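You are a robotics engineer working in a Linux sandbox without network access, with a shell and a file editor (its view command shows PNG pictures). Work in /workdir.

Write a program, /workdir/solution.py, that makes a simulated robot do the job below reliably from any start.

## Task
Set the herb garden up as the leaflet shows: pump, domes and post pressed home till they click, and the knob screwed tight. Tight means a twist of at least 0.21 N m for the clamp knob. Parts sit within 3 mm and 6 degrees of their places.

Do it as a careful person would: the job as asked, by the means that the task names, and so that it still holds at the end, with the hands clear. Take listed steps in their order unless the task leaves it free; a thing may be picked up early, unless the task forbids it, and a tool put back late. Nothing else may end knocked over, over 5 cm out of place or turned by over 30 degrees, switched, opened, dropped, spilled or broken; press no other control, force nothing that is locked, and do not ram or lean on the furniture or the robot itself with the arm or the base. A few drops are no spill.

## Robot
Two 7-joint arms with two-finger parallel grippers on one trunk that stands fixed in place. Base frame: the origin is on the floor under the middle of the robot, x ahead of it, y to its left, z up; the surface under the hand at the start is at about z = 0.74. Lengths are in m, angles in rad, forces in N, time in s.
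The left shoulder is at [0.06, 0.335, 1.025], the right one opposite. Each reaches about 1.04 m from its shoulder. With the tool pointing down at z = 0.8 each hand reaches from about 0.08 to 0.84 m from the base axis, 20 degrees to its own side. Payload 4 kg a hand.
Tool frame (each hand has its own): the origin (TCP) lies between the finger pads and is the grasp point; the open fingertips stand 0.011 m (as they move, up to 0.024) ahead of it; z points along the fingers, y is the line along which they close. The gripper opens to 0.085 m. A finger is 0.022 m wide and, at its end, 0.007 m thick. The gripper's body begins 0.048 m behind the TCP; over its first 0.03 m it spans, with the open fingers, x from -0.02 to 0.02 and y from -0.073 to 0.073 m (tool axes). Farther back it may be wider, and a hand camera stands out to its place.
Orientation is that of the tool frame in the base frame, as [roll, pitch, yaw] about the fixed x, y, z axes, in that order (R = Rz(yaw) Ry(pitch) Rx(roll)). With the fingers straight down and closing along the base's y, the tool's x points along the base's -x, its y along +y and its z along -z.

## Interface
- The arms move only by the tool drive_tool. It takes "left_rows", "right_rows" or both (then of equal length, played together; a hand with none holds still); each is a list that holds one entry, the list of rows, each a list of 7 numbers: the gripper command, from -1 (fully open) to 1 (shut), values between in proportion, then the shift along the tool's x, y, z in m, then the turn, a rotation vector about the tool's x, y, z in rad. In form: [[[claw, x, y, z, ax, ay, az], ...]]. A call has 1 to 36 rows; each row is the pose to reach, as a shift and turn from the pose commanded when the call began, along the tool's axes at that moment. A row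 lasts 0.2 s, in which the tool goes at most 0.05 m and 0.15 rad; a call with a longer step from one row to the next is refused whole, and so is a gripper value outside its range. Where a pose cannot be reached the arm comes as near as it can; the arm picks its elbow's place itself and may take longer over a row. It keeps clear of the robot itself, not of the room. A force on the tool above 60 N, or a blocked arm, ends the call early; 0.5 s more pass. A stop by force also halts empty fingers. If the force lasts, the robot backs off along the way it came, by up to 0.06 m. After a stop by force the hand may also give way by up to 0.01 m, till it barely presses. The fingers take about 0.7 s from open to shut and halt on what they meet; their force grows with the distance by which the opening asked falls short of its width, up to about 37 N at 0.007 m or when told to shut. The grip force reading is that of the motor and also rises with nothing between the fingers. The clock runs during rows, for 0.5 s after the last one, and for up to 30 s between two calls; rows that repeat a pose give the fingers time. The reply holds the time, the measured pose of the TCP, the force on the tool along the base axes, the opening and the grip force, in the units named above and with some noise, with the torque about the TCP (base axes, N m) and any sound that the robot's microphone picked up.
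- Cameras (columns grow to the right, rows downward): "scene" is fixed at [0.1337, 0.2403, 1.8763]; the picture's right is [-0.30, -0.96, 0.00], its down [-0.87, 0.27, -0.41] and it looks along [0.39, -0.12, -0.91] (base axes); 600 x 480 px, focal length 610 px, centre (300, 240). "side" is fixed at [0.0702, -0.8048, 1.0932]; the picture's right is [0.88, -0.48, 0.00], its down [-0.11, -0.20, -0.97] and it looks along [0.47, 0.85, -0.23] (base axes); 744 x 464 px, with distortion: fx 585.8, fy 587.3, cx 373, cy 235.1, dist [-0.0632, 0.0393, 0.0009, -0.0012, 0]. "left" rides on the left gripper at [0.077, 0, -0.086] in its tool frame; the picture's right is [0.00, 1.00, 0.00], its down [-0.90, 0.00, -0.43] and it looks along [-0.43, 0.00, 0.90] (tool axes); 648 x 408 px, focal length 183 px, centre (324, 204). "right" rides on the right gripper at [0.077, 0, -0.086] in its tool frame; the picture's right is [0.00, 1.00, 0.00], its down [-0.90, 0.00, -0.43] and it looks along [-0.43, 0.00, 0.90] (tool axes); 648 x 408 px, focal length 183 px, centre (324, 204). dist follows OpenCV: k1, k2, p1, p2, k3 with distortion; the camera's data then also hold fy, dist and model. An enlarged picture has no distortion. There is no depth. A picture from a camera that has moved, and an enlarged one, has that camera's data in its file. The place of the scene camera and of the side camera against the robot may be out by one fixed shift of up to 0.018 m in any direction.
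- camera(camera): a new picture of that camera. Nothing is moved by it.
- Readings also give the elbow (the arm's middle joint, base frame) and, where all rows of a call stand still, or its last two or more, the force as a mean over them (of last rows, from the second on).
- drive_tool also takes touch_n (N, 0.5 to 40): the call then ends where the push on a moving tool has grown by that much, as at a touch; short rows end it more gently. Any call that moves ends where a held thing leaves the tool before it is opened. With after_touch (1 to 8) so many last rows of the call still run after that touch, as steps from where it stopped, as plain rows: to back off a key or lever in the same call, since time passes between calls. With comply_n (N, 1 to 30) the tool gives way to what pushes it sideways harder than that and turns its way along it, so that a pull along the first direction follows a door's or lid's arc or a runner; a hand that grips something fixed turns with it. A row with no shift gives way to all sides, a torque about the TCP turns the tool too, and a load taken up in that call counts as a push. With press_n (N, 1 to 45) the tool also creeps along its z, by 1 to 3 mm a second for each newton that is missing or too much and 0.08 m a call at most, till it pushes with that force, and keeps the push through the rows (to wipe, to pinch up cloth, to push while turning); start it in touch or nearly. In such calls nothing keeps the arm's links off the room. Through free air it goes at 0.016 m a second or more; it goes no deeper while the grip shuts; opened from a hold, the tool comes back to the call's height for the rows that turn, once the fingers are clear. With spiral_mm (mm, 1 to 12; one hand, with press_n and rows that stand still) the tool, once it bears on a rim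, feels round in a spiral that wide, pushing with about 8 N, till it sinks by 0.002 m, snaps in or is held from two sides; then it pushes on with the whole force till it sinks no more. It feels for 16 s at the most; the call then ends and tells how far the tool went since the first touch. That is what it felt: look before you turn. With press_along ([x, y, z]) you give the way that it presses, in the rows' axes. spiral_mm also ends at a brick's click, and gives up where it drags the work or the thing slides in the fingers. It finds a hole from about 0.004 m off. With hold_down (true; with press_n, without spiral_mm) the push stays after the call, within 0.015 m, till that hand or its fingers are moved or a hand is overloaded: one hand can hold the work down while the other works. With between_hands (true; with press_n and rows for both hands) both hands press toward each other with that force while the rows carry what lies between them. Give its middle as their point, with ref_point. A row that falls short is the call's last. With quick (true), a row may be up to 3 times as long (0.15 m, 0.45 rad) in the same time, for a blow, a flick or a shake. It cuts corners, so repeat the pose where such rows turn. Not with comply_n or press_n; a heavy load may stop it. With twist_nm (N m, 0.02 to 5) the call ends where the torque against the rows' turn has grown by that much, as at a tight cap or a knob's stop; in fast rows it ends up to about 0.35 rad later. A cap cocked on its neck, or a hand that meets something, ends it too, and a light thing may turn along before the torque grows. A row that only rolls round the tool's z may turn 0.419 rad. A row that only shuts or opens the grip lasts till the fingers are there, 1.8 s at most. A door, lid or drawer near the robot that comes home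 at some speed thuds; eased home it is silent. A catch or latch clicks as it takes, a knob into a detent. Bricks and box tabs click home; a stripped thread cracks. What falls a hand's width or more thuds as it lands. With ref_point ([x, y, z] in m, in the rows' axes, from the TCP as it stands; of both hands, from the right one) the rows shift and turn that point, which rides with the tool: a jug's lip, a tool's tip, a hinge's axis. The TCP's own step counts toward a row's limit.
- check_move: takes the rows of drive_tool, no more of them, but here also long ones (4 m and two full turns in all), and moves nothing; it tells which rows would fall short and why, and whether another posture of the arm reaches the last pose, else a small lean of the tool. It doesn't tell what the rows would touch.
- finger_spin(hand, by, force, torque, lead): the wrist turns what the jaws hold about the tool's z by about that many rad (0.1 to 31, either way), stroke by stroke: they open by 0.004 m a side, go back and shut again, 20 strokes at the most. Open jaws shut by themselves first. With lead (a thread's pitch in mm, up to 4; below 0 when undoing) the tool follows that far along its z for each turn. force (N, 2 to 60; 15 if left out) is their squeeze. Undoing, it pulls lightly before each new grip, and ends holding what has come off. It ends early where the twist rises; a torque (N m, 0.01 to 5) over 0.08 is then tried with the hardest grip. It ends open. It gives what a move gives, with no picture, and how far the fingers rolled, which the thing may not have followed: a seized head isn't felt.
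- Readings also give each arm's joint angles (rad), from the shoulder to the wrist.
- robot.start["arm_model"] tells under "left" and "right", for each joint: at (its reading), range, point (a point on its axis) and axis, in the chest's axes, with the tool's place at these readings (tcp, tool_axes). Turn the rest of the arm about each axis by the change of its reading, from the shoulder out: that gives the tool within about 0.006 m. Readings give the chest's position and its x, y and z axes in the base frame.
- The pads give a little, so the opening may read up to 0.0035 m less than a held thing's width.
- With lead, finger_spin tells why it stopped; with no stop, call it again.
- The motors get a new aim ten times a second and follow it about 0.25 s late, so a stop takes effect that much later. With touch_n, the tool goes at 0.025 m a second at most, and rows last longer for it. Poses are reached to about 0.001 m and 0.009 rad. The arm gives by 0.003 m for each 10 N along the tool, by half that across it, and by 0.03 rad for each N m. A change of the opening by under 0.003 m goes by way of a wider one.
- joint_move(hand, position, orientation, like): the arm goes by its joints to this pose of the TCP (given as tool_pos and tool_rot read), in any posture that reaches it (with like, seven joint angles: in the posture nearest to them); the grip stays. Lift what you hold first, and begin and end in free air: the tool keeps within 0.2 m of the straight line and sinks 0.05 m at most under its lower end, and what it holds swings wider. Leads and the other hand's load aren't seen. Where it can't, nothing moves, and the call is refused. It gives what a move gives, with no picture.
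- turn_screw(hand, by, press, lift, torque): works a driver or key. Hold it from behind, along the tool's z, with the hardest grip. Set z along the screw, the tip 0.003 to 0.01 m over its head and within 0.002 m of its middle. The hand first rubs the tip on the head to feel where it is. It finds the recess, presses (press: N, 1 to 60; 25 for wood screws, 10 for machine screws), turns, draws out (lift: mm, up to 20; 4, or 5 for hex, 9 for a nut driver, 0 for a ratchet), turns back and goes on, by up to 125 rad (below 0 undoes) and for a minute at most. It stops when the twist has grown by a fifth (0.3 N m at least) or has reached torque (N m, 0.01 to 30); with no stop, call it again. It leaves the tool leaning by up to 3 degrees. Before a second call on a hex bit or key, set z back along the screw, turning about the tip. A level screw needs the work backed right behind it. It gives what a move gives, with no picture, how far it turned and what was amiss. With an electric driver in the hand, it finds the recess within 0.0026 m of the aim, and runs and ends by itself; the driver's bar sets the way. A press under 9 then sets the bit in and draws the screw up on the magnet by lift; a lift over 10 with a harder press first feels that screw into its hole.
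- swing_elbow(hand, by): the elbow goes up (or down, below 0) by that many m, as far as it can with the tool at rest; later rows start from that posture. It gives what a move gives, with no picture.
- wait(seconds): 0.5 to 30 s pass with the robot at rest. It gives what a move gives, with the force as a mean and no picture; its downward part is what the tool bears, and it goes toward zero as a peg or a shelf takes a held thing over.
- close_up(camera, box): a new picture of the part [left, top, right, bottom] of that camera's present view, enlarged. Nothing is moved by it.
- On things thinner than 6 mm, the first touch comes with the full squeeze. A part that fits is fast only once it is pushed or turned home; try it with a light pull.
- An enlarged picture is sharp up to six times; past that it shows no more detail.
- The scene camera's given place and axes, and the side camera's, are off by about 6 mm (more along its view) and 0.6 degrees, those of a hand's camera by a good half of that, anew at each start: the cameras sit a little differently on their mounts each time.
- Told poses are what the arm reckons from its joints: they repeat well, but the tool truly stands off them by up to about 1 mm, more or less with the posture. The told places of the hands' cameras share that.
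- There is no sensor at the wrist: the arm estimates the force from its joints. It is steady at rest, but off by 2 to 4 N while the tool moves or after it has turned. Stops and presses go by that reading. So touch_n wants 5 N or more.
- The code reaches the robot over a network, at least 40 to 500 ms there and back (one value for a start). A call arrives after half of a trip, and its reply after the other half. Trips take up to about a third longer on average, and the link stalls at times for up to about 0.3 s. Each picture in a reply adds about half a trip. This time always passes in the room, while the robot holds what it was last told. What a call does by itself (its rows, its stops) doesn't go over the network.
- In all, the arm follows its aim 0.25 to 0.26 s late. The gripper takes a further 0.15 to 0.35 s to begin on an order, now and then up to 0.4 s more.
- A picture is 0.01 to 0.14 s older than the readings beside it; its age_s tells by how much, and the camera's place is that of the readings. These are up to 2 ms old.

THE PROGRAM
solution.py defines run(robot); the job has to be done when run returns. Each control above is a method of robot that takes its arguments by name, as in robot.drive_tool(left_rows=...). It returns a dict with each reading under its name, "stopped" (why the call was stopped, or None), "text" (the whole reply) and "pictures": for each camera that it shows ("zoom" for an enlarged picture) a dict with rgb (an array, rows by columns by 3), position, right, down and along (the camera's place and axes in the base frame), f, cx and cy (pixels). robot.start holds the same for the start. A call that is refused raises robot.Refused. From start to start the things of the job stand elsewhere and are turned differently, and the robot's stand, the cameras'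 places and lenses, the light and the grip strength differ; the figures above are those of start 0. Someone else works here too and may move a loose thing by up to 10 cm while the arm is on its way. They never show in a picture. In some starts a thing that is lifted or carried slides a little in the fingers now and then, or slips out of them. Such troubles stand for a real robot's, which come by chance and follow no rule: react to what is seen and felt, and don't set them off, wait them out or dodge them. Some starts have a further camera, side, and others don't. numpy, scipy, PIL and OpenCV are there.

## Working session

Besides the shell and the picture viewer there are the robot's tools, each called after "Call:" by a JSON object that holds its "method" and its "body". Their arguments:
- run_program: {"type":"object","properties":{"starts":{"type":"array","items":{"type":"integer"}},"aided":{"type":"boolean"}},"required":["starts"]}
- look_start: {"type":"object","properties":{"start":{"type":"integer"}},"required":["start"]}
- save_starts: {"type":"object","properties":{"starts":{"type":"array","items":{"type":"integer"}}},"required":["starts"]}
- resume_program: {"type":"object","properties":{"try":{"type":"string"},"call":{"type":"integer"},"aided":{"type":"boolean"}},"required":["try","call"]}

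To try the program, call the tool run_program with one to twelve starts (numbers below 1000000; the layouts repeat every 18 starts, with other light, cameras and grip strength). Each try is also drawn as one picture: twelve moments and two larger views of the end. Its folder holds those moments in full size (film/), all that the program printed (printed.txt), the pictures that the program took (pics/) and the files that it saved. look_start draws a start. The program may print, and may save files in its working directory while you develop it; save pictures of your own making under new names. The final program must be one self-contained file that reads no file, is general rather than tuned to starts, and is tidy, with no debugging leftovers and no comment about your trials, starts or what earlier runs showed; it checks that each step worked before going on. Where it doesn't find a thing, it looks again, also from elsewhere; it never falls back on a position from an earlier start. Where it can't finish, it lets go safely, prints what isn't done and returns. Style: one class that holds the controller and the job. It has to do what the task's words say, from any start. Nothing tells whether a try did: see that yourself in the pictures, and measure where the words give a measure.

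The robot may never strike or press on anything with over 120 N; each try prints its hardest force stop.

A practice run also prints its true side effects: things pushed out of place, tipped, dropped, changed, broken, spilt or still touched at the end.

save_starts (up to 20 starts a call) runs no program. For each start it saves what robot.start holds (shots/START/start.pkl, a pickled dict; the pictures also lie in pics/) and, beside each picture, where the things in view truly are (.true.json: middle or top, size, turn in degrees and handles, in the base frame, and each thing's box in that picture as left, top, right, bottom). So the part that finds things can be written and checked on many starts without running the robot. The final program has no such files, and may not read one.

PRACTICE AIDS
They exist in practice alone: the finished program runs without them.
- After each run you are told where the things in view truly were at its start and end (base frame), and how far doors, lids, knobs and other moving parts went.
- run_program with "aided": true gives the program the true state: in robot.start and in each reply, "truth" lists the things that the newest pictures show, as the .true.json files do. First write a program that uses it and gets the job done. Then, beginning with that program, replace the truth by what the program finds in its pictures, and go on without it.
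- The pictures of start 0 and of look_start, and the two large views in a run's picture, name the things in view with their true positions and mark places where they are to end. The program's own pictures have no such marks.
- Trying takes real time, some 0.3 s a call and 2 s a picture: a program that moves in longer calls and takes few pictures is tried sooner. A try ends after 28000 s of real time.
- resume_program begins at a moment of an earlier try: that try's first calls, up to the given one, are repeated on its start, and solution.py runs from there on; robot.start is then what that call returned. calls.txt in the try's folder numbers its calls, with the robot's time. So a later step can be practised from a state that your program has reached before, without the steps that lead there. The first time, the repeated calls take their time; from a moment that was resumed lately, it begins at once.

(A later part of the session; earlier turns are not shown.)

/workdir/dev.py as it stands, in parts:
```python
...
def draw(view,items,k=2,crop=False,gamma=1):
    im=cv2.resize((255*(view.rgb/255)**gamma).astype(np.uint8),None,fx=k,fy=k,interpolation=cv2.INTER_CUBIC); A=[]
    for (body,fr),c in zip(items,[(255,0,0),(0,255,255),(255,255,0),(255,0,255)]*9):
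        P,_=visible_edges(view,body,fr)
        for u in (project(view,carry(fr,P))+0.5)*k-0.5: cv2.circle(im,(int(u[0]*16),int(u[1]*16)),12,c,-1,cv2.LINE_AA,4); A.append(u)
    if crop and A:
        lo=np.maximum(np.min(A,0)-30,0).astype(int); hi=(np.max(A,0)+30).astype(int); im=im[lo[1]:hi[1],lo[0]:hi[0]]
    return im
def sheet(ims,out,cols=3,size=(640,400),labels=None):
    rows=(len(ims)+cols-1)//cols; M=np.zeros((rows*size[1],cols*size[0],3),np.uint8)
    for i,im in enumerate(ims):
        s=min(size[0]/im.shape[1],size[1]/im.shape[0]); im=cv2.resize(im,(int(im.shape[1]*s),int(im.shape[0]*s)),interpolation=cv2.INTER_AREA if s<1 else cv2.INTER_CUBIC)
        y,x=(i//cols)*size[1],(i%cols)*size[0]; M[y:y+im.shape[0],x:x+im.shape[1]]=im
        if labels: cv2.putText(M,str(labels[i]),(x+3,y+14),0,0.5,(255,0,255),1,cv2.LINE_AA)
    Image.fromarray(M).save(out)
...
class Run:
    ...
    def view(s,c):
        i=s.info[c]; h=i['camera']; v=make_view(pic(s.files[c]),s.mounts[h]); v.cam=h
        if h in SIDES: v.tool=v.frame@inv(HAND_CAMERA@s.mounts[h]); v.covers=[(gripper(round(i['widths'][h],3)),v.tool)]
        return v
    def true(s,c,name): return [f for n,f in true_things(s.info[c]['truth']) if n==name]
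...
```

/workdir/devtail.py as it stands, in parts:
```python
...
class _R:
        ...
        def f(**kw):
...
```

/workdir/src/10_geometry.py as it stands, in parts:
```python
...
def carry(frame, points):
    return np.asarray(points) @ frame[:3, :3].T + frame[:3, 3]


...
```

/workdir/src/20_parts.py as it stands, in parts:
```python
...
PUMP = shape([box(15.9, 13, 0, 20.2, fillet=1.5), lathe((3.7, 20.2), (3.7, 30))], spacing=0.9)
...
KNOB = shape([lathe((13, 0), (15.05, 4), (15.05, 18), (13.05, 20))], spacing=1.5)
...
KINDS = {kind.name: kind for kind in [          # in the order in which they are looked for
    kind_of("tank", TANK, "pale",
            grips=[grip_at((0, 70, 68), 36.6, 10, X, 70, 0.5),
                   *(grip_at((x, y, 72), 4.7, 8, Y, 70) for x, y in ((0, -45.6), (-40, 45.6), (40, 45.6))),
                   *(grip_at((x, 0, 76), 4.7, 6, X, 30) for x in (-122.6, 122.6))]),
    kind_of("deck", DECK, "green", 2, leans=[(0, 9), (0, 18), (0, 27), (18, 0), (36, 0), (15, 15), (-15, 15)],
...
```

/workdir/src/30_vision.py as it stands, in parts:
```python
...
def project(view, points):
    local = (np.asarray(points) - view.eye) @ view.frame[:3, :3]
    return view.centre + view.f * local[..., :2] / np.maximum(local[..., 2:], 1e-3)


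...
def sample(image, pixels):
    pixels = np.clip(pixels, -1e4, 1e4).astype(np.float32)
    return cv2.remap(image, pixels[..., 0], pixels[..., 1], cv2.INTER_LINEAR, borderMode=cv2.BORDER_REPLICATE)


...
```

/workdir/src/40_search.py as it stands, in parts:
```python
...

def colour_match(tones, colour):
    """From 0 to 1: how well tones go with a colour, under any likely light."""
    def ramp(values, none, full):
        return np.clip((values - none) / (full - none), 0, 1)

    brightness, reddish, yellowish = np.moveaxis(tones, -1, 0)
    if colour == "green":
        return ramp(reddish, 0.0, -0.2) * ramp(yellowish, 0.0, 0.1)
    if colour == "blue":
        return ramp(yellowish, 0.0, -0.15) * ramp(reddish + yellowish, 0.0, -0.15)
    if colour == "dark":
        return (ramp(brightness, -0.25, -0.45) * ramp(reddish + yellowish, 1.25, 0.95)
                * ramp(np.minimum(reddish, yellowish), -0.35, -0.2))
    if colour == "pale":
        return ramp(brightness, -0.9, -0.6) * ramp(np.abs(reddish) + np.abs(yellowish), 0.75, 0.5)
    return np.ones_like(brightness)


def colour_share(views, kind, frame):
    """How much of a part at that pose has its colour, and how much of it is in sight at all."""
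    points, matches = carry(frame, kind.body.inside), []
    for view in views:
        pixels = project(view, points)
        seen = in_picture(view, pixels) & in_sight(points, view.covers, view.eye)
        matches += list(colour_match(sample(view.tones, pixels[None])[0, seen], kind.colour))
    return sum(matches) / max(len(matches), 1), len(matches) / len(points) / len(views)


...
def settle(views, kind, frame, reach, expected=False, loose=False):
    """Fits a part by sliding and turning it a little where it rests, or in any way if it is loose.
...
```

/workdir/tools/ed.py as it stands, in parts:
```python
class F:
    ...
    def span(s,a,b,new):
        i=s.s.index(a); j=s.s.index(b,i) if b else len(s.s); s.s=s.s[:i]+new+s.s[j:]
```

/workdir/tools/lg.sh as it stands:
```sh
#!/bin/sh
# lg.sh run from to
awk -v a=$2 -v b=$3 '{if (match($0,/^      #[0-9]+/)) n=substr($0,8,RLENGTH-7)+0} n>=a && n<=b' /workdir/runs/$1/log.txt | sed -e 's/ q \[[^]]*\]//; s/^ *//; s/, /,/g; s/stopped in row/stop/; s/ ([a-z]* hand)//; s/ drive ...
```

```bash
cd /workdir; cat devtail.py; cat dev.py; cat tools/sum.py; ls runs | tail -20
```

```text
# ======================= dev logging =======================
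_DROPS = {}; _SHARE = (0.0, 0.4); _SEED = 0  #CONFIG
import sys, time, functools, pickle
np.set_printoptions(precision=3, suppress=True, linewidth=200)
_G = {'truth': [], 'n': 0, 'pics': {}}
def _p(f): return '[%.1f %.1f %.1f|y%.1f l%.1f]' % (*(f[:3, 3] / MM), np.degrees(yaw_of(f)), np.degrees(np.arccos(np.clip(f[2, 2], -1, 1))))
def _d(f): return '(%.1f %.1f %.1f|%.1f %.1f %.1f)' % (*(f[:3, 3] / MM), *np.degrees(turn_of(f)))
def _true(name, body, f):
    if name == 'tank': body = TANK
    c = carry(f, body.middle); L = [t for t in _G['truth'] if t['name'].split()[-1] == name]
    if not L: return ''
    t = min(L, key=lambda t: norm(c - t['centre'])); e = (c - t['centre']) / MM; k = KINDS[name].symmetry if name in KINDS else 4
    return ' ERR(%.1f %.1f %.1f%s tilt%s)' % (*e, ' y%.1f' % np.degrees(wrap((yaw_of(f) - np.radians(t['yaw'])) * k) / k) if k < ROUND else '', t['tilt'])
class _R:
    def __init__(s, r): s._r = r; s.start = r.start; s.Refused = r.Refused
    def __getattr__(s, n):
        def f(**kw):
            g = _G['g']
            if n == 'drive_tool' and g.load and _G.get('drop') and 'touch_n' not in kw and len(kw.get(g.load.hand + '_rows', [[]])[0]) > 5:
                _G['drop'] -= 1
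                if not _G['drop']:
                    rows = kw[g.load.hand + '_rows'][0]; k = int(_RND.uniform(*_SHARE) * len(rows)); print('  INJECT', g.load.part.kind.name, k, len(rows))
                    op = 1 - 2 * (g.load.grip.width + 0.012) / WIDEST
                    s._r.drive_tool(**{g.load.hand + '_rows': [rows[:k] + [[op] + r[1:] for r in (rows[k:k + 4] + rows[-1:] * 4)[:4]]]}); _G['n'] += 1
                    for _ in range(2): s._r.drive_tool(**{g.load.hand + '_rows': [[[op] + [0] * 6]]}); _G['n'] += 1
                    kw = {g.load.hand + '_rows': [[[1] + [0] * 6]]}
            r = getattr(s._r, n)(**kw); _G['n'] += 1
            if r.get('pictures'): _G['truth'] = r.get('truth', []); _G['pic'] = _G['n']; g = _G['g']; _G['pics'][_G['n']] = dict(truth=_G['truth'], camera=kw['camera'], mounts=dict(g.mounts), things=[(t.kind.name, t.frame) for t in g.things], widths={h: g.width(h) for h in SIDES}, hold=g.load and g.load.hold, built=[(b.kind.name, b.seat) for b in g.built])
            if 'time' in r: _G['t'] = r['time']
            if n not in ('camera', 'close_up'):
                h = kw.get('hand') or [k[:-5] for k in kw if k.endswith('_rows')][0]
                x = [l.replace('the force on the tool changed by as much as was asked', 'TOUCH').split('; the commanded')[0][:250] for l in r['text'].split('\n') if not l.startswith(('left_', 'right_', 'time', 'chest')) and 'joints allow' not in l]
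                print('      #%d t%.1f %s %s' % (_G['n'], r['time'], h[0], n[:5]), len(kw.get(h + '_rows', [[]])[0]), kw.get('touch_n', 'SPIRAL' if 'spiral_mm' in kw else ''), r[h + '_tool_pos'], 'F', r[h + '_contact_force'], 'w', r[h + '_grip_width'], 'q', np.round(r[h + '_joint angles'], 1), *x)
            return r
        return f
def _wrap(name, before=None, after=None):
    fn = getattr(Gardener, name)
    def g(self, *a, **k):
        c = before(self, *a) if before else None
        r = fn(self, *a, **k)
        if after: after(self, r, c, *a)
        return r
    setattr(Gardener, name, g)
_names = {id(v): k for k, v in list(globals().items()) if isinstance(v, Record) and hasattr(v, 'solids')}
_ml = Gardener.measure_load
def _measure_load(s, view):
    _G['quiet'] = 1; _G['scores'] = []; h = s.load.hold; _ml(s, view); _G['quiet'] = 0; k = s.load.part.kind
    print('   load', k.name, 'pic', _G.get('pic'), '%.2f/%.2f' % (_G['scores'][0], max(_G['scores'][1:])), _d(inv(h) @ s.load.hold), _true(k.name, k.body, view.tool @ s.load.hold))
Gardener.measure_load = _measure_load
_fit, _settle, _search, _bt, _sm = fit, settle, search, best_transfer, solve_mount
def fit(views, body, frame, *a, **k):
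    r = _fit(views, body, frame, *a, **k); n = _names.get(id(body), 'tank').lower(); _G.setdefault('scores', []).append(r[1])
    if not _G.get('quiet') and n != 'shut_fingers': print('   fit', n, 'pic', _G.get('pic'), '%.2f' % r[1], _d(inv(frame) @ r[0]), _true(n, body, r[0]))
    return r
def settle(view, kind, frame, *a, **k):
    q = _G.get('quiet'); _G['quiet'] = 1; r = _settle(view, kind, frame, *a, **k); _G['quiet'] = q
    if not q: print('   settle', kind.name, 'pic', _G.get('pic'), '%.2f' % r[1], 'col %.2f %.2f' % colour_share(view, kind, r[0]), _d(inv(frame) @ r[0]), _true(kind.name, kind.body, r[0]))
    return r
def search(view, kind, *a, **k):
    t = time.process_time(); _G['quiet'] = 1; r = _search(view, kind, *a, **k); _G['quiet'] = 0
    print('   search', kind.name, 'x%d' % len(view), 'pic', _G.get('pic'), *['%.2f%s%s' % (s, _p(f), _true(kind.name, kind.body, f) if _G['g'].first_place is not None else '') for f, s in r], '%.1fs' % (time.process_time() - t)); return r
def best_transfer(part, *a):
    t = time.process_time(); r = _bt(part, *a)
    if r:
        g = part.frame @ r.grasp; e = r.target @ inv(r.hold)
        print('  PLAN', part.kind.name, _p(part.frame), r.hand, 'grip', r.grip.point / MM, 'head %.0f>%.0f tilt %.0f>%.0f' % tuple(np.degrees([heading_of(g), heading_of(e), np.arcsin(g[2, 0]), np.arcsin(e[2, 0])])), 'to', _p(r.target), 'cost %.1f %.1fs' % (r.cost, time.process_time() - t), '#%d' % _G['n'])
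    else: print('  PLAN', part.kind.name, _p(part.frame), 'NONE')
    return r
def solve_mount(*a):
    r = _sm(*a); print('  MOUNT', _d(r[0]), 'err %.2f' % (r[2] * 1000)); return r
_wrap('push_home', None, lambda s, r, c, step, goal, *a: print('  PUSH', step.kind.name, r, 'click', s.clicked, 'off', _d(inv(goal @ s.load.hold) @ s.tool(s.load.hand) @ s.load.hold), '#%d t%.0f' % (_G['n'], _G['t'])))
_wrap('take', None, lambda s, r, c, t: print('  TAKE', r, 'w %.1f' % (s.width(t.hand) / MM)))
def _scene(s, r, c):
    if s.first_place is not None:
        print('  TRUTH', s.missing(), *[(t['name'].split()[-1], t['centre'], t['tilt'], t['foot_top_z'][0]) for t in _G['truth'] if t['name'].split()[-1] in s.missing() or t['tilt'] > 4 and 'leaf' not in t['name']])
_wrap('scene_picture', None, _scene)
def _lift(s, t):
    n = t.part.kind.name
    if _DROPS.get(n, 0) > 0 and stands(t.part.frame) and _G.get('dropped') != len(s.built): _DROPS[n] -= 1; _G["drop"] = 2; _G["dropped"] = len(s.built)
    else: _G["drop"] = 0
_wrap('lift', _lift)
_wrap('measure_hood', None, lambda s, r, c: print('  HOOD %.1f' % -np.degrees(r[1])))
def run(robot):
    global _RND; _RND = np.random.default_rng(int(robot.start['left_tool_pos'][0] * 1e4) + _SEED)
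    out = sys.stdout; sys.stdout = open('log.txt', 'w', buffering=1)
    g = _G['g'] = Gardener(_R(robot))
    try:
        g.run()
    finally: pickle.dump(_G['pics'], open('dev.pkl', 'wb')); print('END left', [s.kind.name for s in g.to_do], 'tight', g.tight, 'cpu %.0f' % time.process_time()); sys.stdout = out
import os; os.environ["OPENBLAS_NUM_THREADS"]="1"; os.environ["OMP_NUM_THREADS"]="1"
import glob,json,os,sys
from PIL import Image
for _f in sorted(glob.glob('/workdir/src/*.py')): exec(compile(open(_f).read(),_f,'exec'))
np.set_printoptions(precision=4,suppress=True,linewidth=170)
CAMF=np.eye(4); CAMF[:3,3]=[0.0768,0,-0.0865]; CAMF[:3,:3]=Rotation.from_matrix(np.array([[0,1,0],[-0.90283,0,-0.43],[-0.43,0,0.90283]]).T).as_matrix()
def pic(f):
    p=json.load(open(f[:-4]+'.json')); p['rgb']=np.array(Image.open(f).convert('RGB')); return p
def draw(view,items,k=2,crop=False,gamma=1):
    im=cv2.resize((255*(view.rgb/255)**gamma).astype(np.uint8),None,fx=k,fy=k,interpolation=cv2.INTER_CUBIC); A=[]
    for (body,fr),c in zip(items,[(255,0,0),(0,255,255),(255,255,0),(255,0,255)]*9):
        P,_=visible_edges(view,body,fr)
        for u in (project(view,carry(fr,P))+0.5)*k-0.5: cv2.circle(im,(int(u[0]*16),int(u[1]*16)),12,c,-1,cv2.LINE_AA,4); A.append(u)
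    if crop and A:
        lo=np.maximum(np.min(A,0)-30,0).astype(int); hi=(np.max(A,0)+30).astype(int); im=im[lo[1]:hi[1],lo[0]:hi[0]]
    return im
def sheet(ims,out,cols=3,size=(640,400),labels=None):
    rows=(len(ims)+cols-1)//cols; M=np.zeros((rows*size[1],cols*size[0],3),np.uint8)
    for i,im in enumerate(ims):
        s=min(size[0]/im.shape[1],size[1]/im.shape[0]); im=cv2.resize(im,(int(im.shape[1]*s),int(im.shape[0]*s)),interpolation=cv2.INTER_AREA if s<1 else cv2.INTER_CUBIC)
        y,x=(i//cols)*size[1],(i%cols)*size[0]; M[y:y+im.shape[0],x:x+im.shape[1]]=im
        if labels: cv2.putText(M,str(labels[i]),(x+3,y+14),0,0.5,(255,0,255),1,cv2.LINE_AA)
    Image.fromarray(M).save(out)
def backp(view,uv,fr=np.eye(4),axis=2,val=0):
    "pixel -> point (mm) on plane axis=val (mm) of frame fr"
    e=carry(inv(fr),view.eye); d=fr[:3,:3].T@view.frame[:3,:3]@np.r_[(np.array(uv)-view.centre)/view.f,1]
    return ((e+d*(val*MM-e[axis])/d[axis])/MM).round(2)
def rect(view,fr,a0,a1,b0,b1,val,axis=2,ppm=8,grid=5,stretch=True):
    "rectified picture of a plane of frame fr with mm ticks"
    a=np.arange(a0,a1,1/ppm); b=np.arange(b1,b0,-1/ppm); A,B=np.meshgrid(a,b); L=[A,B]; L.insert(axis,np.full_like(A,val))
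    im=sample(view.rgb,project(view,carry(fr,np.stack(L,-1)*MM)))
    if stretch: lo,hi=np.percentile(im,[1,99]); im=np.clip((im-lo)/(hi-lo),0,1)**stretch*255
    im=np.ascontiguousarray(im.astype(np.uint8))
    for x in range(int(np.ceil(a0/grid))*grid,int(a1),grid):
        u=int(round((x-a0)*ppm)); cv2.putText(im,str(x),(u-8,im.shape[0]-4),0,0.35,(255,0,255),1,cv2.LINE_AA)
        for y in range(int(np.ceil(b0/grid))*grid,int(b1),grid):
            v=int(round((b1-y)*ppm)); cv2.drawMarker(im,(u,v),(255,0,0),0,3); cv2.putText(im,str(y),(0,v+4),0,0.35,(255,0,255),1)
    return im
def peaks(view,fr,p0,p1,thr=0.02,w=2):
    "edge positions (mm) along a line in frame fr"
    p0=np.array(p0,float);p1=np.array(p1,float); n=int(norm(p1-p0)*10); ax=np.argmax(abs(p1-p0))
    P=p0+(p1-p0)*np.linspace(0,1,n+1)[:,None]; uv=project(view,carry(fr,P*MM)); d=uv[-1]-uv[0]; ppm=norm(d)/n; d/=norm(d)
    c=np.mean([sample(view.rgb,(uv+k*d[::-1]*(1,-1))[None]) for k in range(-w,w+1)],0)[0]; s=max(0.7/ppm,1)
    lv=ndimage.gaussian_filter1d(c,4*s,axis=0); g=ndimage.gaussian_filter1d(c,s,axis=0,order=1)*2.5*np.hypot(s,1.1/ppm)
    m=norm(tones_of(lv+.01*g)-tones_of(lv),axis=-1)*100
    return ' '.join('%.1f(%.2f)'%(P[i,ax],m[i]) for i in range(2,n-1) if m[i]>thr and m[i]==m[max(0,i-4):i+5].max())
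def mosaic(files):
    P=[pic(f) for f in files]; p=dict(P[0]); p['rgb']=np.vstack([np.hstack([P[0]['rgb'],P[1]['rgb']]),np.hstack([P[2]['rgb'],P[3]['rgb']])]); return p
OFFS={'tank':.018,'hood':.030}
def true_things(T):
    out=[]
    for t in T:
        n=t['name'].split()[-1]; f=upright([*t['centre'][:2],t['foot_top_z'][0]],np.radians(t['yaw']))@pose((0,-OFFS.get(n,0),0)); out.append((n,f))
    return out
def scene_of(s):
    if s<=10: return mosaic(sorted(glob.glob(f'runs/010_start{s}/pics/*zoom.png'))[4:]), json.load(open(f'runs/010_start{s}/truth.json'))
    P=[pic(f) for f in sorted(glob.glob(f'runs/011_start{s}/pics/*zoom.png'))[2:6]]; p=dict(P[0]); im=np.zeros((952,1190,3),np.uint8)
    for q in P:
        x,y=int(round(p['cx']-q['cx'])),int(round(p['cy']-q['cy'])); im[y:y+480,x:x+600]=q['rgb']
    p['rgb']=im; return p, json.load(open(f'runs/011_start{s}/truth.json'))
def pics_of(run):
    calls=[int(l.split()[0]) for l in open(f'{run}/calls.txt') if l.split() and l.split()[-1] in('camera','close_up')]
    files=sorted([f for f in glob.glob(f'{run}/pics/*.png') if not os.path.basename(f).startswith('000_')],key=lambda f:int(os.path.basename(f).split('_')[0]))
    assert len(calls)==len(files),(len(calls),len(files))
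    return dict(zip(calls,files))
import pickle
class Run:
    def __init__(s,name): s.d='runs/'+name; s.files=pics_of(s.d); s.info=pickle.load(open(s.d+'/dev.pkl','rb')); s.mounts=s.info[max(s.info)]['mounts']
    def view(s,c):
        i=s.info[c]; h=i['camera']; v=make_view(pic(s.files[c]),s.mounts[h]); v.cam=h
        if h in SIDES: v.tool=v.frame@inv(HAND_CAMERA@s.mounts[h]); v.covers=[(gripper(round(i['widths'][h],3)),v.tool)]
        return v
    def true(s,c,name): return [f for n,f in true_things(s.info[c]['truth']) if n==name]
def _bodies(R,c,skip=()):
    I=R.info[c]; B={**{k:K.body for k,K in KINDS.items()},'block':BLOCK,'leaflet':LEAFLET}; B['tank']=joined([(B[n],s) for n,s in I['built']])
    return [(B[n],f) for n,f in I['things'] if n not in skip]
def _scene(R,c):
    P=[pic(R.files[c+k]) for k in range(5)]; p={**P[0],'rgb':np.vstack([np.hstack([P[1]['rgb'],P[3]['rgb']]),np.hstack([P[2]['rgb'],P[4]['rgb']])]),**{k:2*P[0][k] for k in('f','cx','cy')}}
    return make_view(p,R.mounts['scene'])
Run.bodies=_bodies; Run.scene=_scene; Run.scenes=lambda R:[c for c in sorted(R.info) if R.info[c]['camera']=='scene'][::5]
import sys,re,glob
V=int(sys.argv[2]) if len(sys.argv)>2 else 14
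for r in sorted(glob.glob(f'/workdir/runs/{sys.argv[1]}'+('' if 'start' in sys.argv[1] else '*')),key=lambda r:int(r.split('start')[1])):
    print('==',r.split('/')[-1],end=' '); out=[]; t0=p0=None; last=''; n=0; sp=0; inj=0; plan=''
    for l in open(r+'/log.txt'):
        l=l.strip()
        if l.startswith('#'):
            last=l; n+=' 7 [' in l or ' 10 [' in l; sp+='SPIRAL' in l
            if 'limit' in l or 'reach' in l or 'blocked' in l: out.append('\n  '+re.sub(r' (q|F) \[[^]]*\]','',l)[:200]+'\n')
        m=re.match(r'#(\d+) t([\d.]+).*?(\[.*?\])',last)
        if l.startswith('PLAN') and 'NONE' not in l: plan=re.match(r'PLAN (\w+) .*? l(\d+).*tilt (\S+) to \[\S+ \S+ (\d+).*l(\d+)',l)
        if l.startswith('TAKE'):
            t0=float(m[2]); p0=eval(m[3]); n=sp=0
            if 'False' in l: out.append('?')
            elif plan[1]=='tank': out.append('pull')
            elif int(plan[2])>8 or int(plan[4])<745: out.append('(%s l%s>%s t%s)'%(plan[1],plan[2],plan[5],plan[3]))
        if l.startswith('PUSH'): w=l.split(); out.append(w[1][:2].upper()+('' if w[2]=='True' else '-FAIL#'+m[1])+(f'*{n}' if n>1 else '')+'@'*sp); n=sp=0
        if l.startswith('PLAN') and 'NONE' in l: out.append('none:'+l.split()[1])
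        if l.startswith('HOOD'): out.append('yaw'+l[5:])
        if l.startswith('INJECT'): inj=1
        if l.startswith('Setback'):
            x=' dt %.1f d %s'%(float(m[2])-t0,[round((a-b)*1000) for a,b in zip(eval(m[3]),p0)]) if 'slipped' in l and not inj else ''
            out.append(f'\n  #{m[1]} '+l[9:].replace('slipped out of the fingers','DROP' if inj else 'SLIP').replace('the ','').replace('fingers did not get hold of','miss')[:90]+x); inj=0
        if l.startswith('TRUTH'):
            for a in re.findall(r"\('(\w+)', \[(.*?)\], (\d+), ([\d.]+)\)",l):
                if int(a[2])>4: out.append('<%s %s l%s>'%(a[0],a[1].replace('0.','').replace(',',''),a[2]))
        if l.startswith('search') and ' x3 ' in l:
            a=re.match(r'search (.*) x3 pic (\d+) (?:(\S+)\[.*?l(\d+).*?\](?: ERR\((\S+) (\S+) (\S+))?)?',l)
            out.append('{%s@%s %s'%(a[1][:3],a[2],a[3])+(' l%s e%.0f}'%(a[4],sum(float(x or 0)**2 for x in a.groups()[4:])**.5) if a[3] else '}'))
        if l.startswith(('END','Trace')): out.append(l[:150].replace("'",''))
    L=' '.join(out).split('\n'); print('\n'.join(x[:420] for x in (L if len(L)<=V else L[:V-1]+['  ...']+L[-1:])))
025_start21
025_start22
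025_start24
025_start5
026_start19
026_start24
026_start25
026_start26
026_start27
026_start28
026_start29
026_start30
027_start23
027_start27
027_start28
027_start31
027_start32
027_start33
027_start34
027_start35
```

```bash
cd /workdir; python tools/sum.py 027_start33 30; grep -n "search knob" runs/027_start33/log.txt | head -20; grep -n "search knob" runs/027_start31/log.txt | head; cat > /tmp/a.py <<'E'
exec(open('/workdir/dev.py').read())
ims=[]
for n in ('027_start33','027_start31'):
    R=Run(n); c=R.scenes()[1]; v=R.scene(c); f=R.true(c,'knob')
    print(n,c,f and f[0][:3,3])
    ims.append(v.rgb.astype(np.uint8))
    if f:
        u=project(v,f[0][:3,3]).astype(int); ims.append(v.rgb[max(u[1]-60,0):u[1]+60,max(u[0]-80,0):u[0]+80].astype(np.uint8))
        print(settle([v],KINDS['knob'],f[0],0.005), colour_share([v],KINDS['knob'],f[0]))
        u=project(v,carry(f[0],KNOB.inside)); print(sample(v.tones,u[None])[0].mean(0), sample(v.rgb,u[None])[0].mean(0))
sheet(ims,'v/s.png',2,(700,560))
E
python /tmp/a.py
```

```text
== 027_start33 {kno@43 0.35 l90 e306} {kno@49 0.35 l90 e312} {kno@55 None} {kno@61 None} {kno@68 None} {kno@74 None} {kno@80 0.12 l84 e486} {kno@86 None} {kno@93 None} {kno@99 None} {kno@106 0.78 l0 e1} 
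  #116 miss pump {pum@128 0.60 l163 e10} none:pump none:pump none:pump none:pump none:pump (plug l0>0 t0>0) none:pump none:pump none:pump none:pump none:pump (dome l0>0 t0>-0) 
  #153 dome SLIP dt 2.1 d [0, 0, 72] {dom@165 0.78 l0 e3} none:pump none:pump none:pump none:pump none:pump 
  #164 no hand can get at pump {pum@177 0.86 l0 e1} PU DE BA BA 
  #257 basket SLIP dt 2.0 d [0, 0, 69] {bas@269 0.79 l0 e1} BA PL PL PL DO DO DO pull PO HO KN yaw-1.5 yaw0.5 END left [] tight True cpu 123
45:   search knob x1 pic 32 0.7s
67:   search knob x1 pic 37 1.0s
68:   search knob x1 pic 37 0.26[885.6 -40.3 803.5|y172.9 l90.0] ERR(297.7 -6.0 53.5 tilt0) 0.26[879.6 46.4 802.1|y-149.9 l90.0] ERR(292.9 74.4 52.1 tilt0) 0.25[870.9 -56.6 795.4|y-76.2 l90.0] ERR(295.3 -33.3 45.4 tilt0) 2.0s
74:   search knob x3 pic 43 0.35[885.4 13.7 803.9|y-165.8 l90.0] ERR(297.7 44.2 53.9 tilt0) 1.7s
80:   search knob x3 pic 49 0.35[889.1 21.4 803.5|y154.5 l90.0] ERR(302.1 58.7 53.5 tilt0) 1.6s
85:   search knob x3 pic 55 0.4s
92:   search knob x3 pic 61 0.5s
101:   search knob x3 pic 68 0.5s
110:   search knob x3 pic 74 0.4s
116:   search knob x3 pic 80 0.12[496.3 454.7 756.9|y-105.5 l84.0] ERR(-84.4 478.1 7.9 tilt0) 3.0s
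121:   search knob x3 pic 86 0.4s
129:   search knob x3 pic 93 0.3s
140:   search knob x3 pic 99 0.5s
151:   search knob x3 pic 106 0.78[578.6 -33.6 740.0|y-0.0 l0.0] ERR(0.6 -0.6 0.0 tilt0) 2.6s
45:   search knob x1 pic 32 0.7s
67:   search knob x1 pic 37 0.9s
68:   search knob x1 pic 37 0.42[621.0 -115.1 755.0|y-98.9 l90.0] ERR(0.4 -3.0 5.0 tilt0) 0.25[823.0 -172.6 799.8|y-0.0 l0.0] ERR(204.0 -50.6 59.8 tilt0) 0.23[822.7 -63.9 806.5|y-89.9 l90.0] ERR(203.7 48.1 56.5 tilt0) 2.1s
80:   search knob x3 pic 43 0.83[619.3 -122.0 740.0|y-0.0 l0.0] ERR(0.3 0.0 0.0 tilt0) 2.4s
027_start33 28 [ 0.578 -0.033  0.74 ]
(array([[ 0.6293, -0.7771,  0.    ,  0.5772],
       [ 0.7771,  0.6293,  0.    , -0.0329],
       [ 0.    ,  0.    ,  1.    ,  0.74  ],
       [ 0.    ,  0.    ,  0.    ,  1.    ]]), np.float32(0.31702346)) (np.float32(0.24437018), 1.0)
[-0.0038 -0.039   0.4646] [173.1457 177.7424 134.4911]
027_start31 28 [ 0.619 -0.122  0.74 ]
(array([[ 0.0523, -0.9986,  0.    ,  0.6193],
       [ 0.9986,  0.0523,  0.    , -0.1219],
       [ 0.    ,  0.    ,  1.    ,  0.74  ],
       [ 0.    ,  0.    ,  0.    ,  1.    ]]), np.float32(0.51756704)) (np.float32(0.45300594), 1.0)
[ 0.0492 -0.0854  0.3585] [192.0022 202.4346 164.9969]
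```

View /workdir/v/s.png

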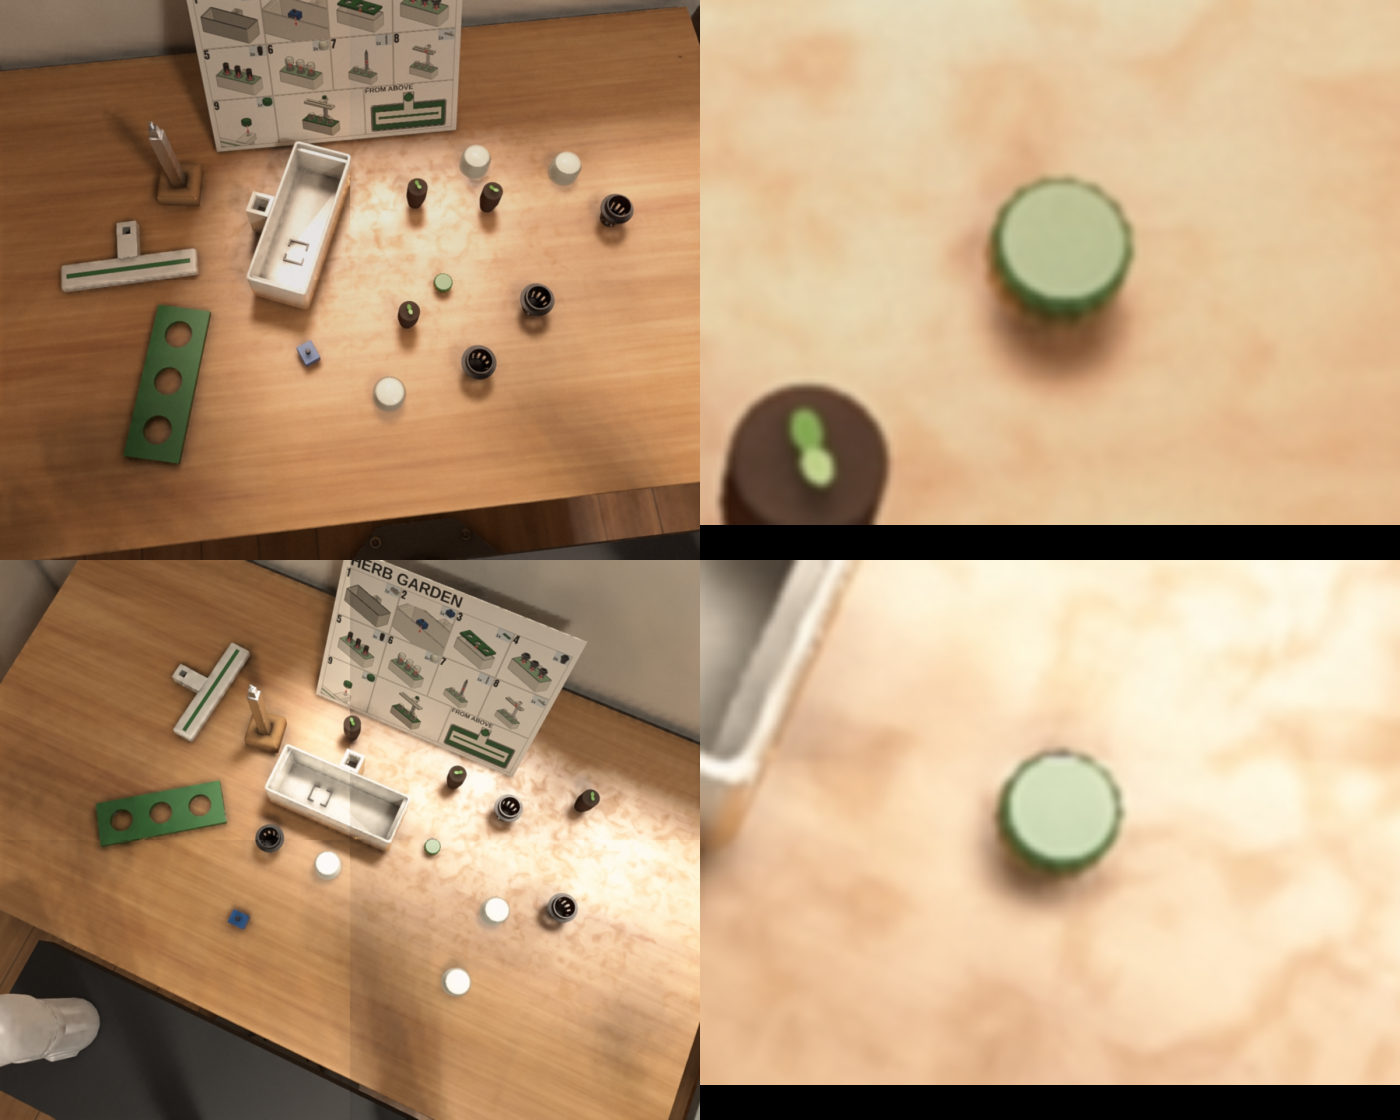

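```bash
cd /workdir; sh tools/lg.sh 027_start33 110 130 200 | grep -v '^ *#' | cut -c1-260; cat > /tmp/a.py <<'E'
exec(open('/workdir/dev.py').read())
R=Run('027_start33'); cs=[c for c in sorted(R.info) if 118<c<=128 and R.info[c]['camera']!='scene']; print(cs)
nxt=min(c for c in R.info if c>128); est=[f for n,f in R.info[nxt]['things'] if n=='pump']
ims=[]
for c in cs:
    v=R.view(c); ims.append(draw(v,[(PUMP,est[0])],k=1)); 
for c in cs:
    v=R.view(c); ims.append(draw(v,[(PUMP,est[0])],k=5,crop=True))
sheet(ims,'v/s.png',3,(500,320))
E
python /tmp/a.py
```

```text
Setback: the fingers did not get hold of the pump
TRUTH {'pump': 1} ('pump',[0.528,0.119,0.755],0,0.74)
settle hood pic 122 0.87 col 0.90 1.00 (-0.0 0.0 -0.0|0.0 0.0 0.0)  ERR(0.1 0.5 -0.0 y-0.5 tilt0)
settle packed post pic 122 0.71 col 1.00 1.00 (-0.0 0.0 0.0|0.0 0.0 0.0) 
settle basket pic 122 0.78 col 0.90 1.00 (-1.5 2.4 0.0|0.0 0.0 0.0)  ERR(-0.8 1.2 0.0 tilt0)
settle deck pic 122 0.94 col 0.85 1.00 (0.6 -1.5 0.0|0.0 0.0 -0.2)  ERR(0.2 1.3 0.0 y-0.1 tilt0)
settle basket pic 122 0.80 col 0.93 1.00 (-1.3 -0.7 0.0|0.0 0.0 0.0)  ERR(-1.0 -0.4 0.0 tilt0)
settle dome pic 122 0.83 col 0.96 1.00 (-1.2 -0.8 0.0|0.0 0.0 0.0)  ERR(-0.9 -0.3 -2.4 tilt0)
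settle tank pic 122 0.72 col 0.69 1.00 (-0.7 0.3 0.0|0.0 0.0 -0.2)  ERR(1.1 0.3 0.0 y-0.0 tilt0)
settle plug pic 122 0.92 col 0.87 1.00 (-1.7 0.7 0.0|0.0 0.0 0.0)  ERR(-1.0 -0.0 -0.2 tilt0)
settle dome pic 122 0.83 col 0.97 1.00 (-2.1 0.6 0.0|0.0 0.0 0.0)  ERR(-0.3 -0.2 -2.4 tilt0)
settle plug pic 122 0.92 col 0.84 1.00 (-1.4 0.5 0.0|0.0 0.0 0.0)  ERR(0.2 0.3 -0.2 tilt0)
settle plug pic 122 0.92 col 0.78 1.00 (-1.1 0.7 0.0|0.0 0.0 0.0)  ERR(0.1 0.5 -0.2 tilt0)
settle basket pic 122 0.78 col 0.93 1.00 (-1.4 1.1 0.0|0.0 0.0 0.0)  ERR(-0.4 -0.3 0.0 tilt0)
settle knob pic 122 0.48 col 0.26 1.00 (-1.4 0.7 0.0|0.0 0.0 0.0)  ERR(-0.8 0.1 0.0 tilt0)
settle dome pic 122 0.76 col 0.96 1.00 (-0.4 1.0 0.0|0.0 0.0 0.0)  ERR(-0.1 1.2 -2.4 tilt0)
search pump x1 pic 122 1.6s
settle basket pic 128 0.86 col 1.00 1.00 (1.5 -2.0 0.0|0.0 0.0 0.0)  ERR(0.8 -0.8 0.0 tilt0)
settle deck pic 128 0.95 col 0.85 0.90 (-0.8 1.8 0.0|0.0 0.0 0.2)  ERR(0.5 -0.7 0.0 y0.1 tilt0)
settle plug pic 128 0.95 col 0.95 1.00 (1.2 -1.5 0.0|0.0 0.0 0.0)  ERR(1.4 -1.0 -0.2 tilt0)
settle knob pic 128 0.89 col 0.90 1.00 (1.8 -1.7 0.0|0.0 0.0 0.0)  ERR(1.0 -1.5 0.0 tilt0)
settle dome pic 128 0.78 col 0.94 1.00 (1.1 -1.7 0.0|0.0 0.0 0.0)  ERR(1.0 -0.5 -2.4 tilt0)
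search pump x3 pic 128 0.60[531.9 120.0 759.1|y-156.8 l163.0] ERR(0.1 -1.2 -10.2 y-2.8 tilt0) 3.5s
PLAN pump [531.9 120.0 759.1|y-156.8 l163.0] NONE
PLAN pump [531.9 120.0 759.1|y-156.8 l163.0] NONE
PLAN pump [531.9 120.0 759.1|y-156.8 l163.0] NONE
PLAN pump [531.9 120.0 759.1|y-156.8 l163.0] NONE
PLAN pump [531.9 120.0 759.1|y-156.8 l163.0] NONE
PLAN plug [525.4 31.0 740.0|y-0.0 l0.0] right grip [ 0.  0. 53.] head -0>-0 tilt 0>0 to [380.0 -170.0 740.0|y-0.0 l0.0] cost 0.6 0.7s #128
settle basket pic 131 0.87 col 1.00 1.00 (-0.4 -0.6 0.0|0.0 0.0 0.0)  ERR(-0.8 -0.9 0.0 tilt0)
settle plug pic 131 0.93 col 0.99 1.00 (-1.1 1.4 0.0|0.0 0.0 0.0)  ERR(0.2 0.4 -0.2 tilt0)
settle knob pic 131 0.73 col 0.96 1.00 (-1.6 1.2 0.0|0.0 0.0 0.0)  ERR(-0.6 -0.3 0.0 tilt0)
settle dome pic 131 0.89 col 1.00 0.80 (-1.3 2.1 0.0|0.0 0.0 0.0)  ERR(-0.3 1.6 -2.4 tilt0)
settle pump pic 131 0.83 col 0.87 1.00 (-1.8 -3.0 0.5|-2.6 0.3 -8.5)  ERR(-2.4 0.2 -10.2 y6.1 tilt0)
[124, 126, 128]
```

View /workdir/v/s.png

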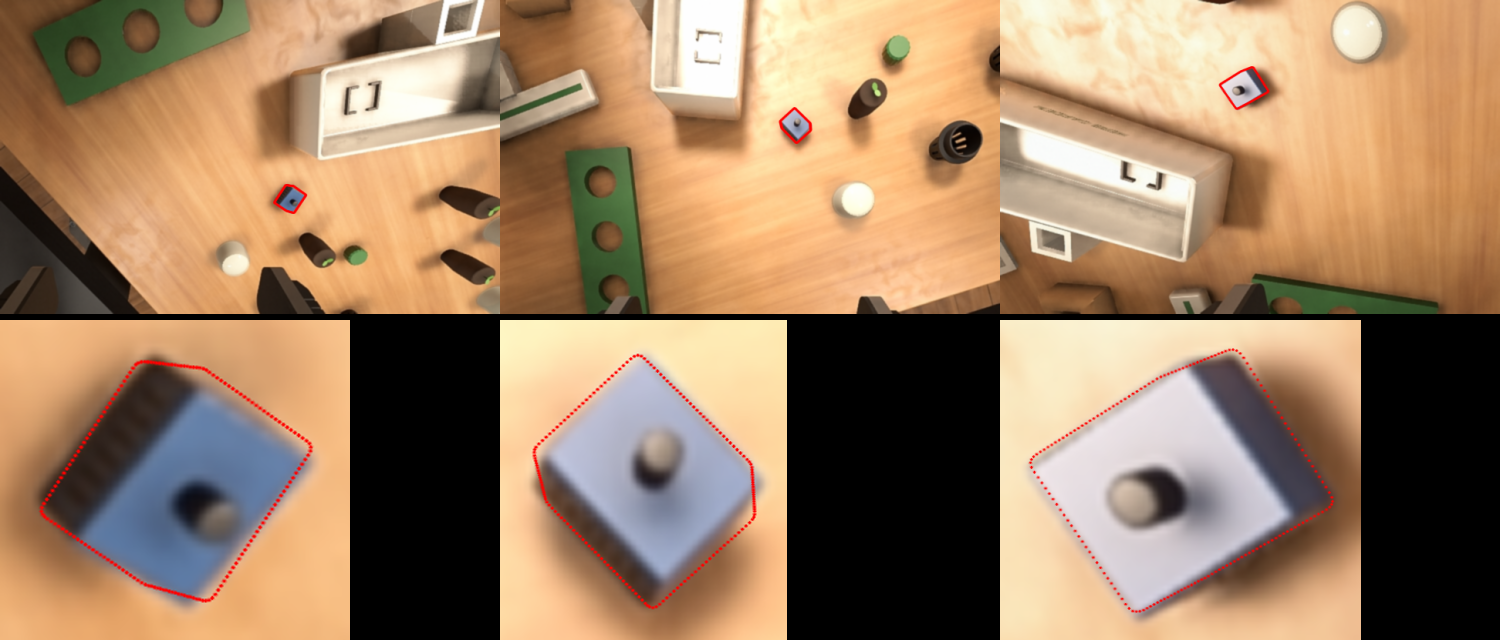

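```bash
cd /workdir; rm -rf src_ctx6; cp -r src src_ctx6; cat tools/ed.py; ls -d runs/02* | tr '\n' ' '; du -sh runs; df -h . | tail -1; ls shots | wc -l
cat > /tmp/e.py <<'E'
import sys; sys.path.insert(0,'/workdir/tools')
from ed import F
with F('src/40_search.py') as f:
    f.span('def colour_match','def colour_share','''def colour_match(tones, colour):
    """From 0 to 1: how well tones go with a colour, under any likely light; glare goes half with green and blue."""
    def ramp(values, none, full):
        return np.clip((values - none) / (full - none), 0, 1)

    brightness, reddish, yellowish = np.moveaxis(tones, -1, 0)
    grey = ramp(np.abs(reddish) + np.abs(yellowish), 0.75, 0.5)
    glare = 0.5 * grey * ramp(brightness, -0.3, -0.1)
    if colour == "green":
        return glare + (1 - glare) * ramp(reddish, 0.0, -0.2) * ramp(yellowish, 0.0, 0.1)
    if colour == "blue":
        return glare + (1 - glare) * ramp(yellowish, 0.0, -0.15) * ramp(reddish + yellowish, 0.0, -0.15)
    if colour == "dark":
        return (ramp(brightness, -0.25, -0.45) * ramp(reddish + yellowish, 1.25, 0.95)
                * ramp(np.minimum(reddish, yellowish), -0.35, -0.2))
    if colour == "pale":
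        return grey * ramp(brightness, -0.9, -0.6)
    return np.ones_like(brightness)


''')
E
python /tmp/e.py; sed -n 1,32p src/40_search.py
```

```text
class F:
    def __init__(s,p): s.p='/workdir/'+p; s.s=open(s.p).read()
    def __enter__(s): return s
    def __exit__(s,t,*a):
        if t is None: open(s.p,'w').write(s.s)
    def rep(s,a,b):
        assert s.s.count(a)==1,(s.s.count(a),a); s.s=s.s.replace(a,b)
    def span(s,a,b,new):
        i=s.s.index(a); j=s.s.index(b,i) if b else len(s.s); s.s=s.s[:i]+new+s.s[j:]
runs/020_start10 runs/020_start11 runs/020_start12 runs/020_start13 runs/020_start14 runs/020_start15 runs/020_start16 runs/020_start17 runs/021_start12 runs/021_start14 runs/021_start5 runs/021_start6 runs/022_start5 runs/023_start5 runs/024_start12 runs/024_start14 runs/024_start3 runs/024_start6 runs/025_start14 runs/025_start18 runs/025_start19 runs/025_start20 runs/025_start21 runs/025_start22 runs/025_start24 runs/025_start5 runs/026_start19 runs/026_start24 runs/026_start25 runs/026_start26 runs/026_start27 runs/026_start28 runs/026_start29 runs/026_start30 runs/027_start23 runs/027_start27 runs/027_start28 runs/027_start31 runs/027_start32 runs/027_start33 runs/027_start34 runs/027_start35 2.7G	runs
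/dev/vda        252G  4.2G   78G   6% /
18


# ---------------------------------------------------------------- finding parts

def colour_match(tones, colour):
    """From 0 to 1: how well tones go with a colour, under any likely light; glare goes half with green and blue."""
    def ramp(values, none, full):
        return np.clip((values - none) / (full - none), 0, 1)

    brightness, reddish, yellowish = np.moveaxis(tones, -1, 0)
    grey = ramp(np.abs(reddish) + np.abs(yellowish), 0.75, 0.5)
    glare = 0.5 * grey * ramp(brightness, -0.3, -0.1)
    if colour == "green":
        return glare + (1 - glare) * ramp(reddish, 0.0, -0.2) * ramp(yellowish, 0.0, 0.1)
    if colour == "blue":
        return glare + (1 - glare) * ramp(yellowish, 0.0, -0.15) * ramp(reddish + yellowish, 0.0, -0.15)
    if colour == "dark":
        return (ramp(brightness, -0.25, -0.45) * ramp(reddish + yellowish, 1.25, 0.95)
                * ramp(np.minimum(reddish, yellowish), -0.35, -0.2))
    if colour == "pale":
        return grey * ramp(brightness, -0.9, -0.6)
    return np.ones_like(brightness)


def colour_share(views, kind, frame):
    """How much of a part at that pose has its colour, and how much of it is in sight at all."""
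    points, matches = carry(frame, kind.body.inside), []
    for view in views:
        pixels = project(view, points)
        seen = in_picture(view, pixels) & in_sight(points, view.covers, view.eye)
        matches += list(colour_match(sample(view.tones, pixels[None])[0, seen], kind.colour))
    return sum(matches) / max(len(matches), 1), len(matches) / len(points) / len(views)
```

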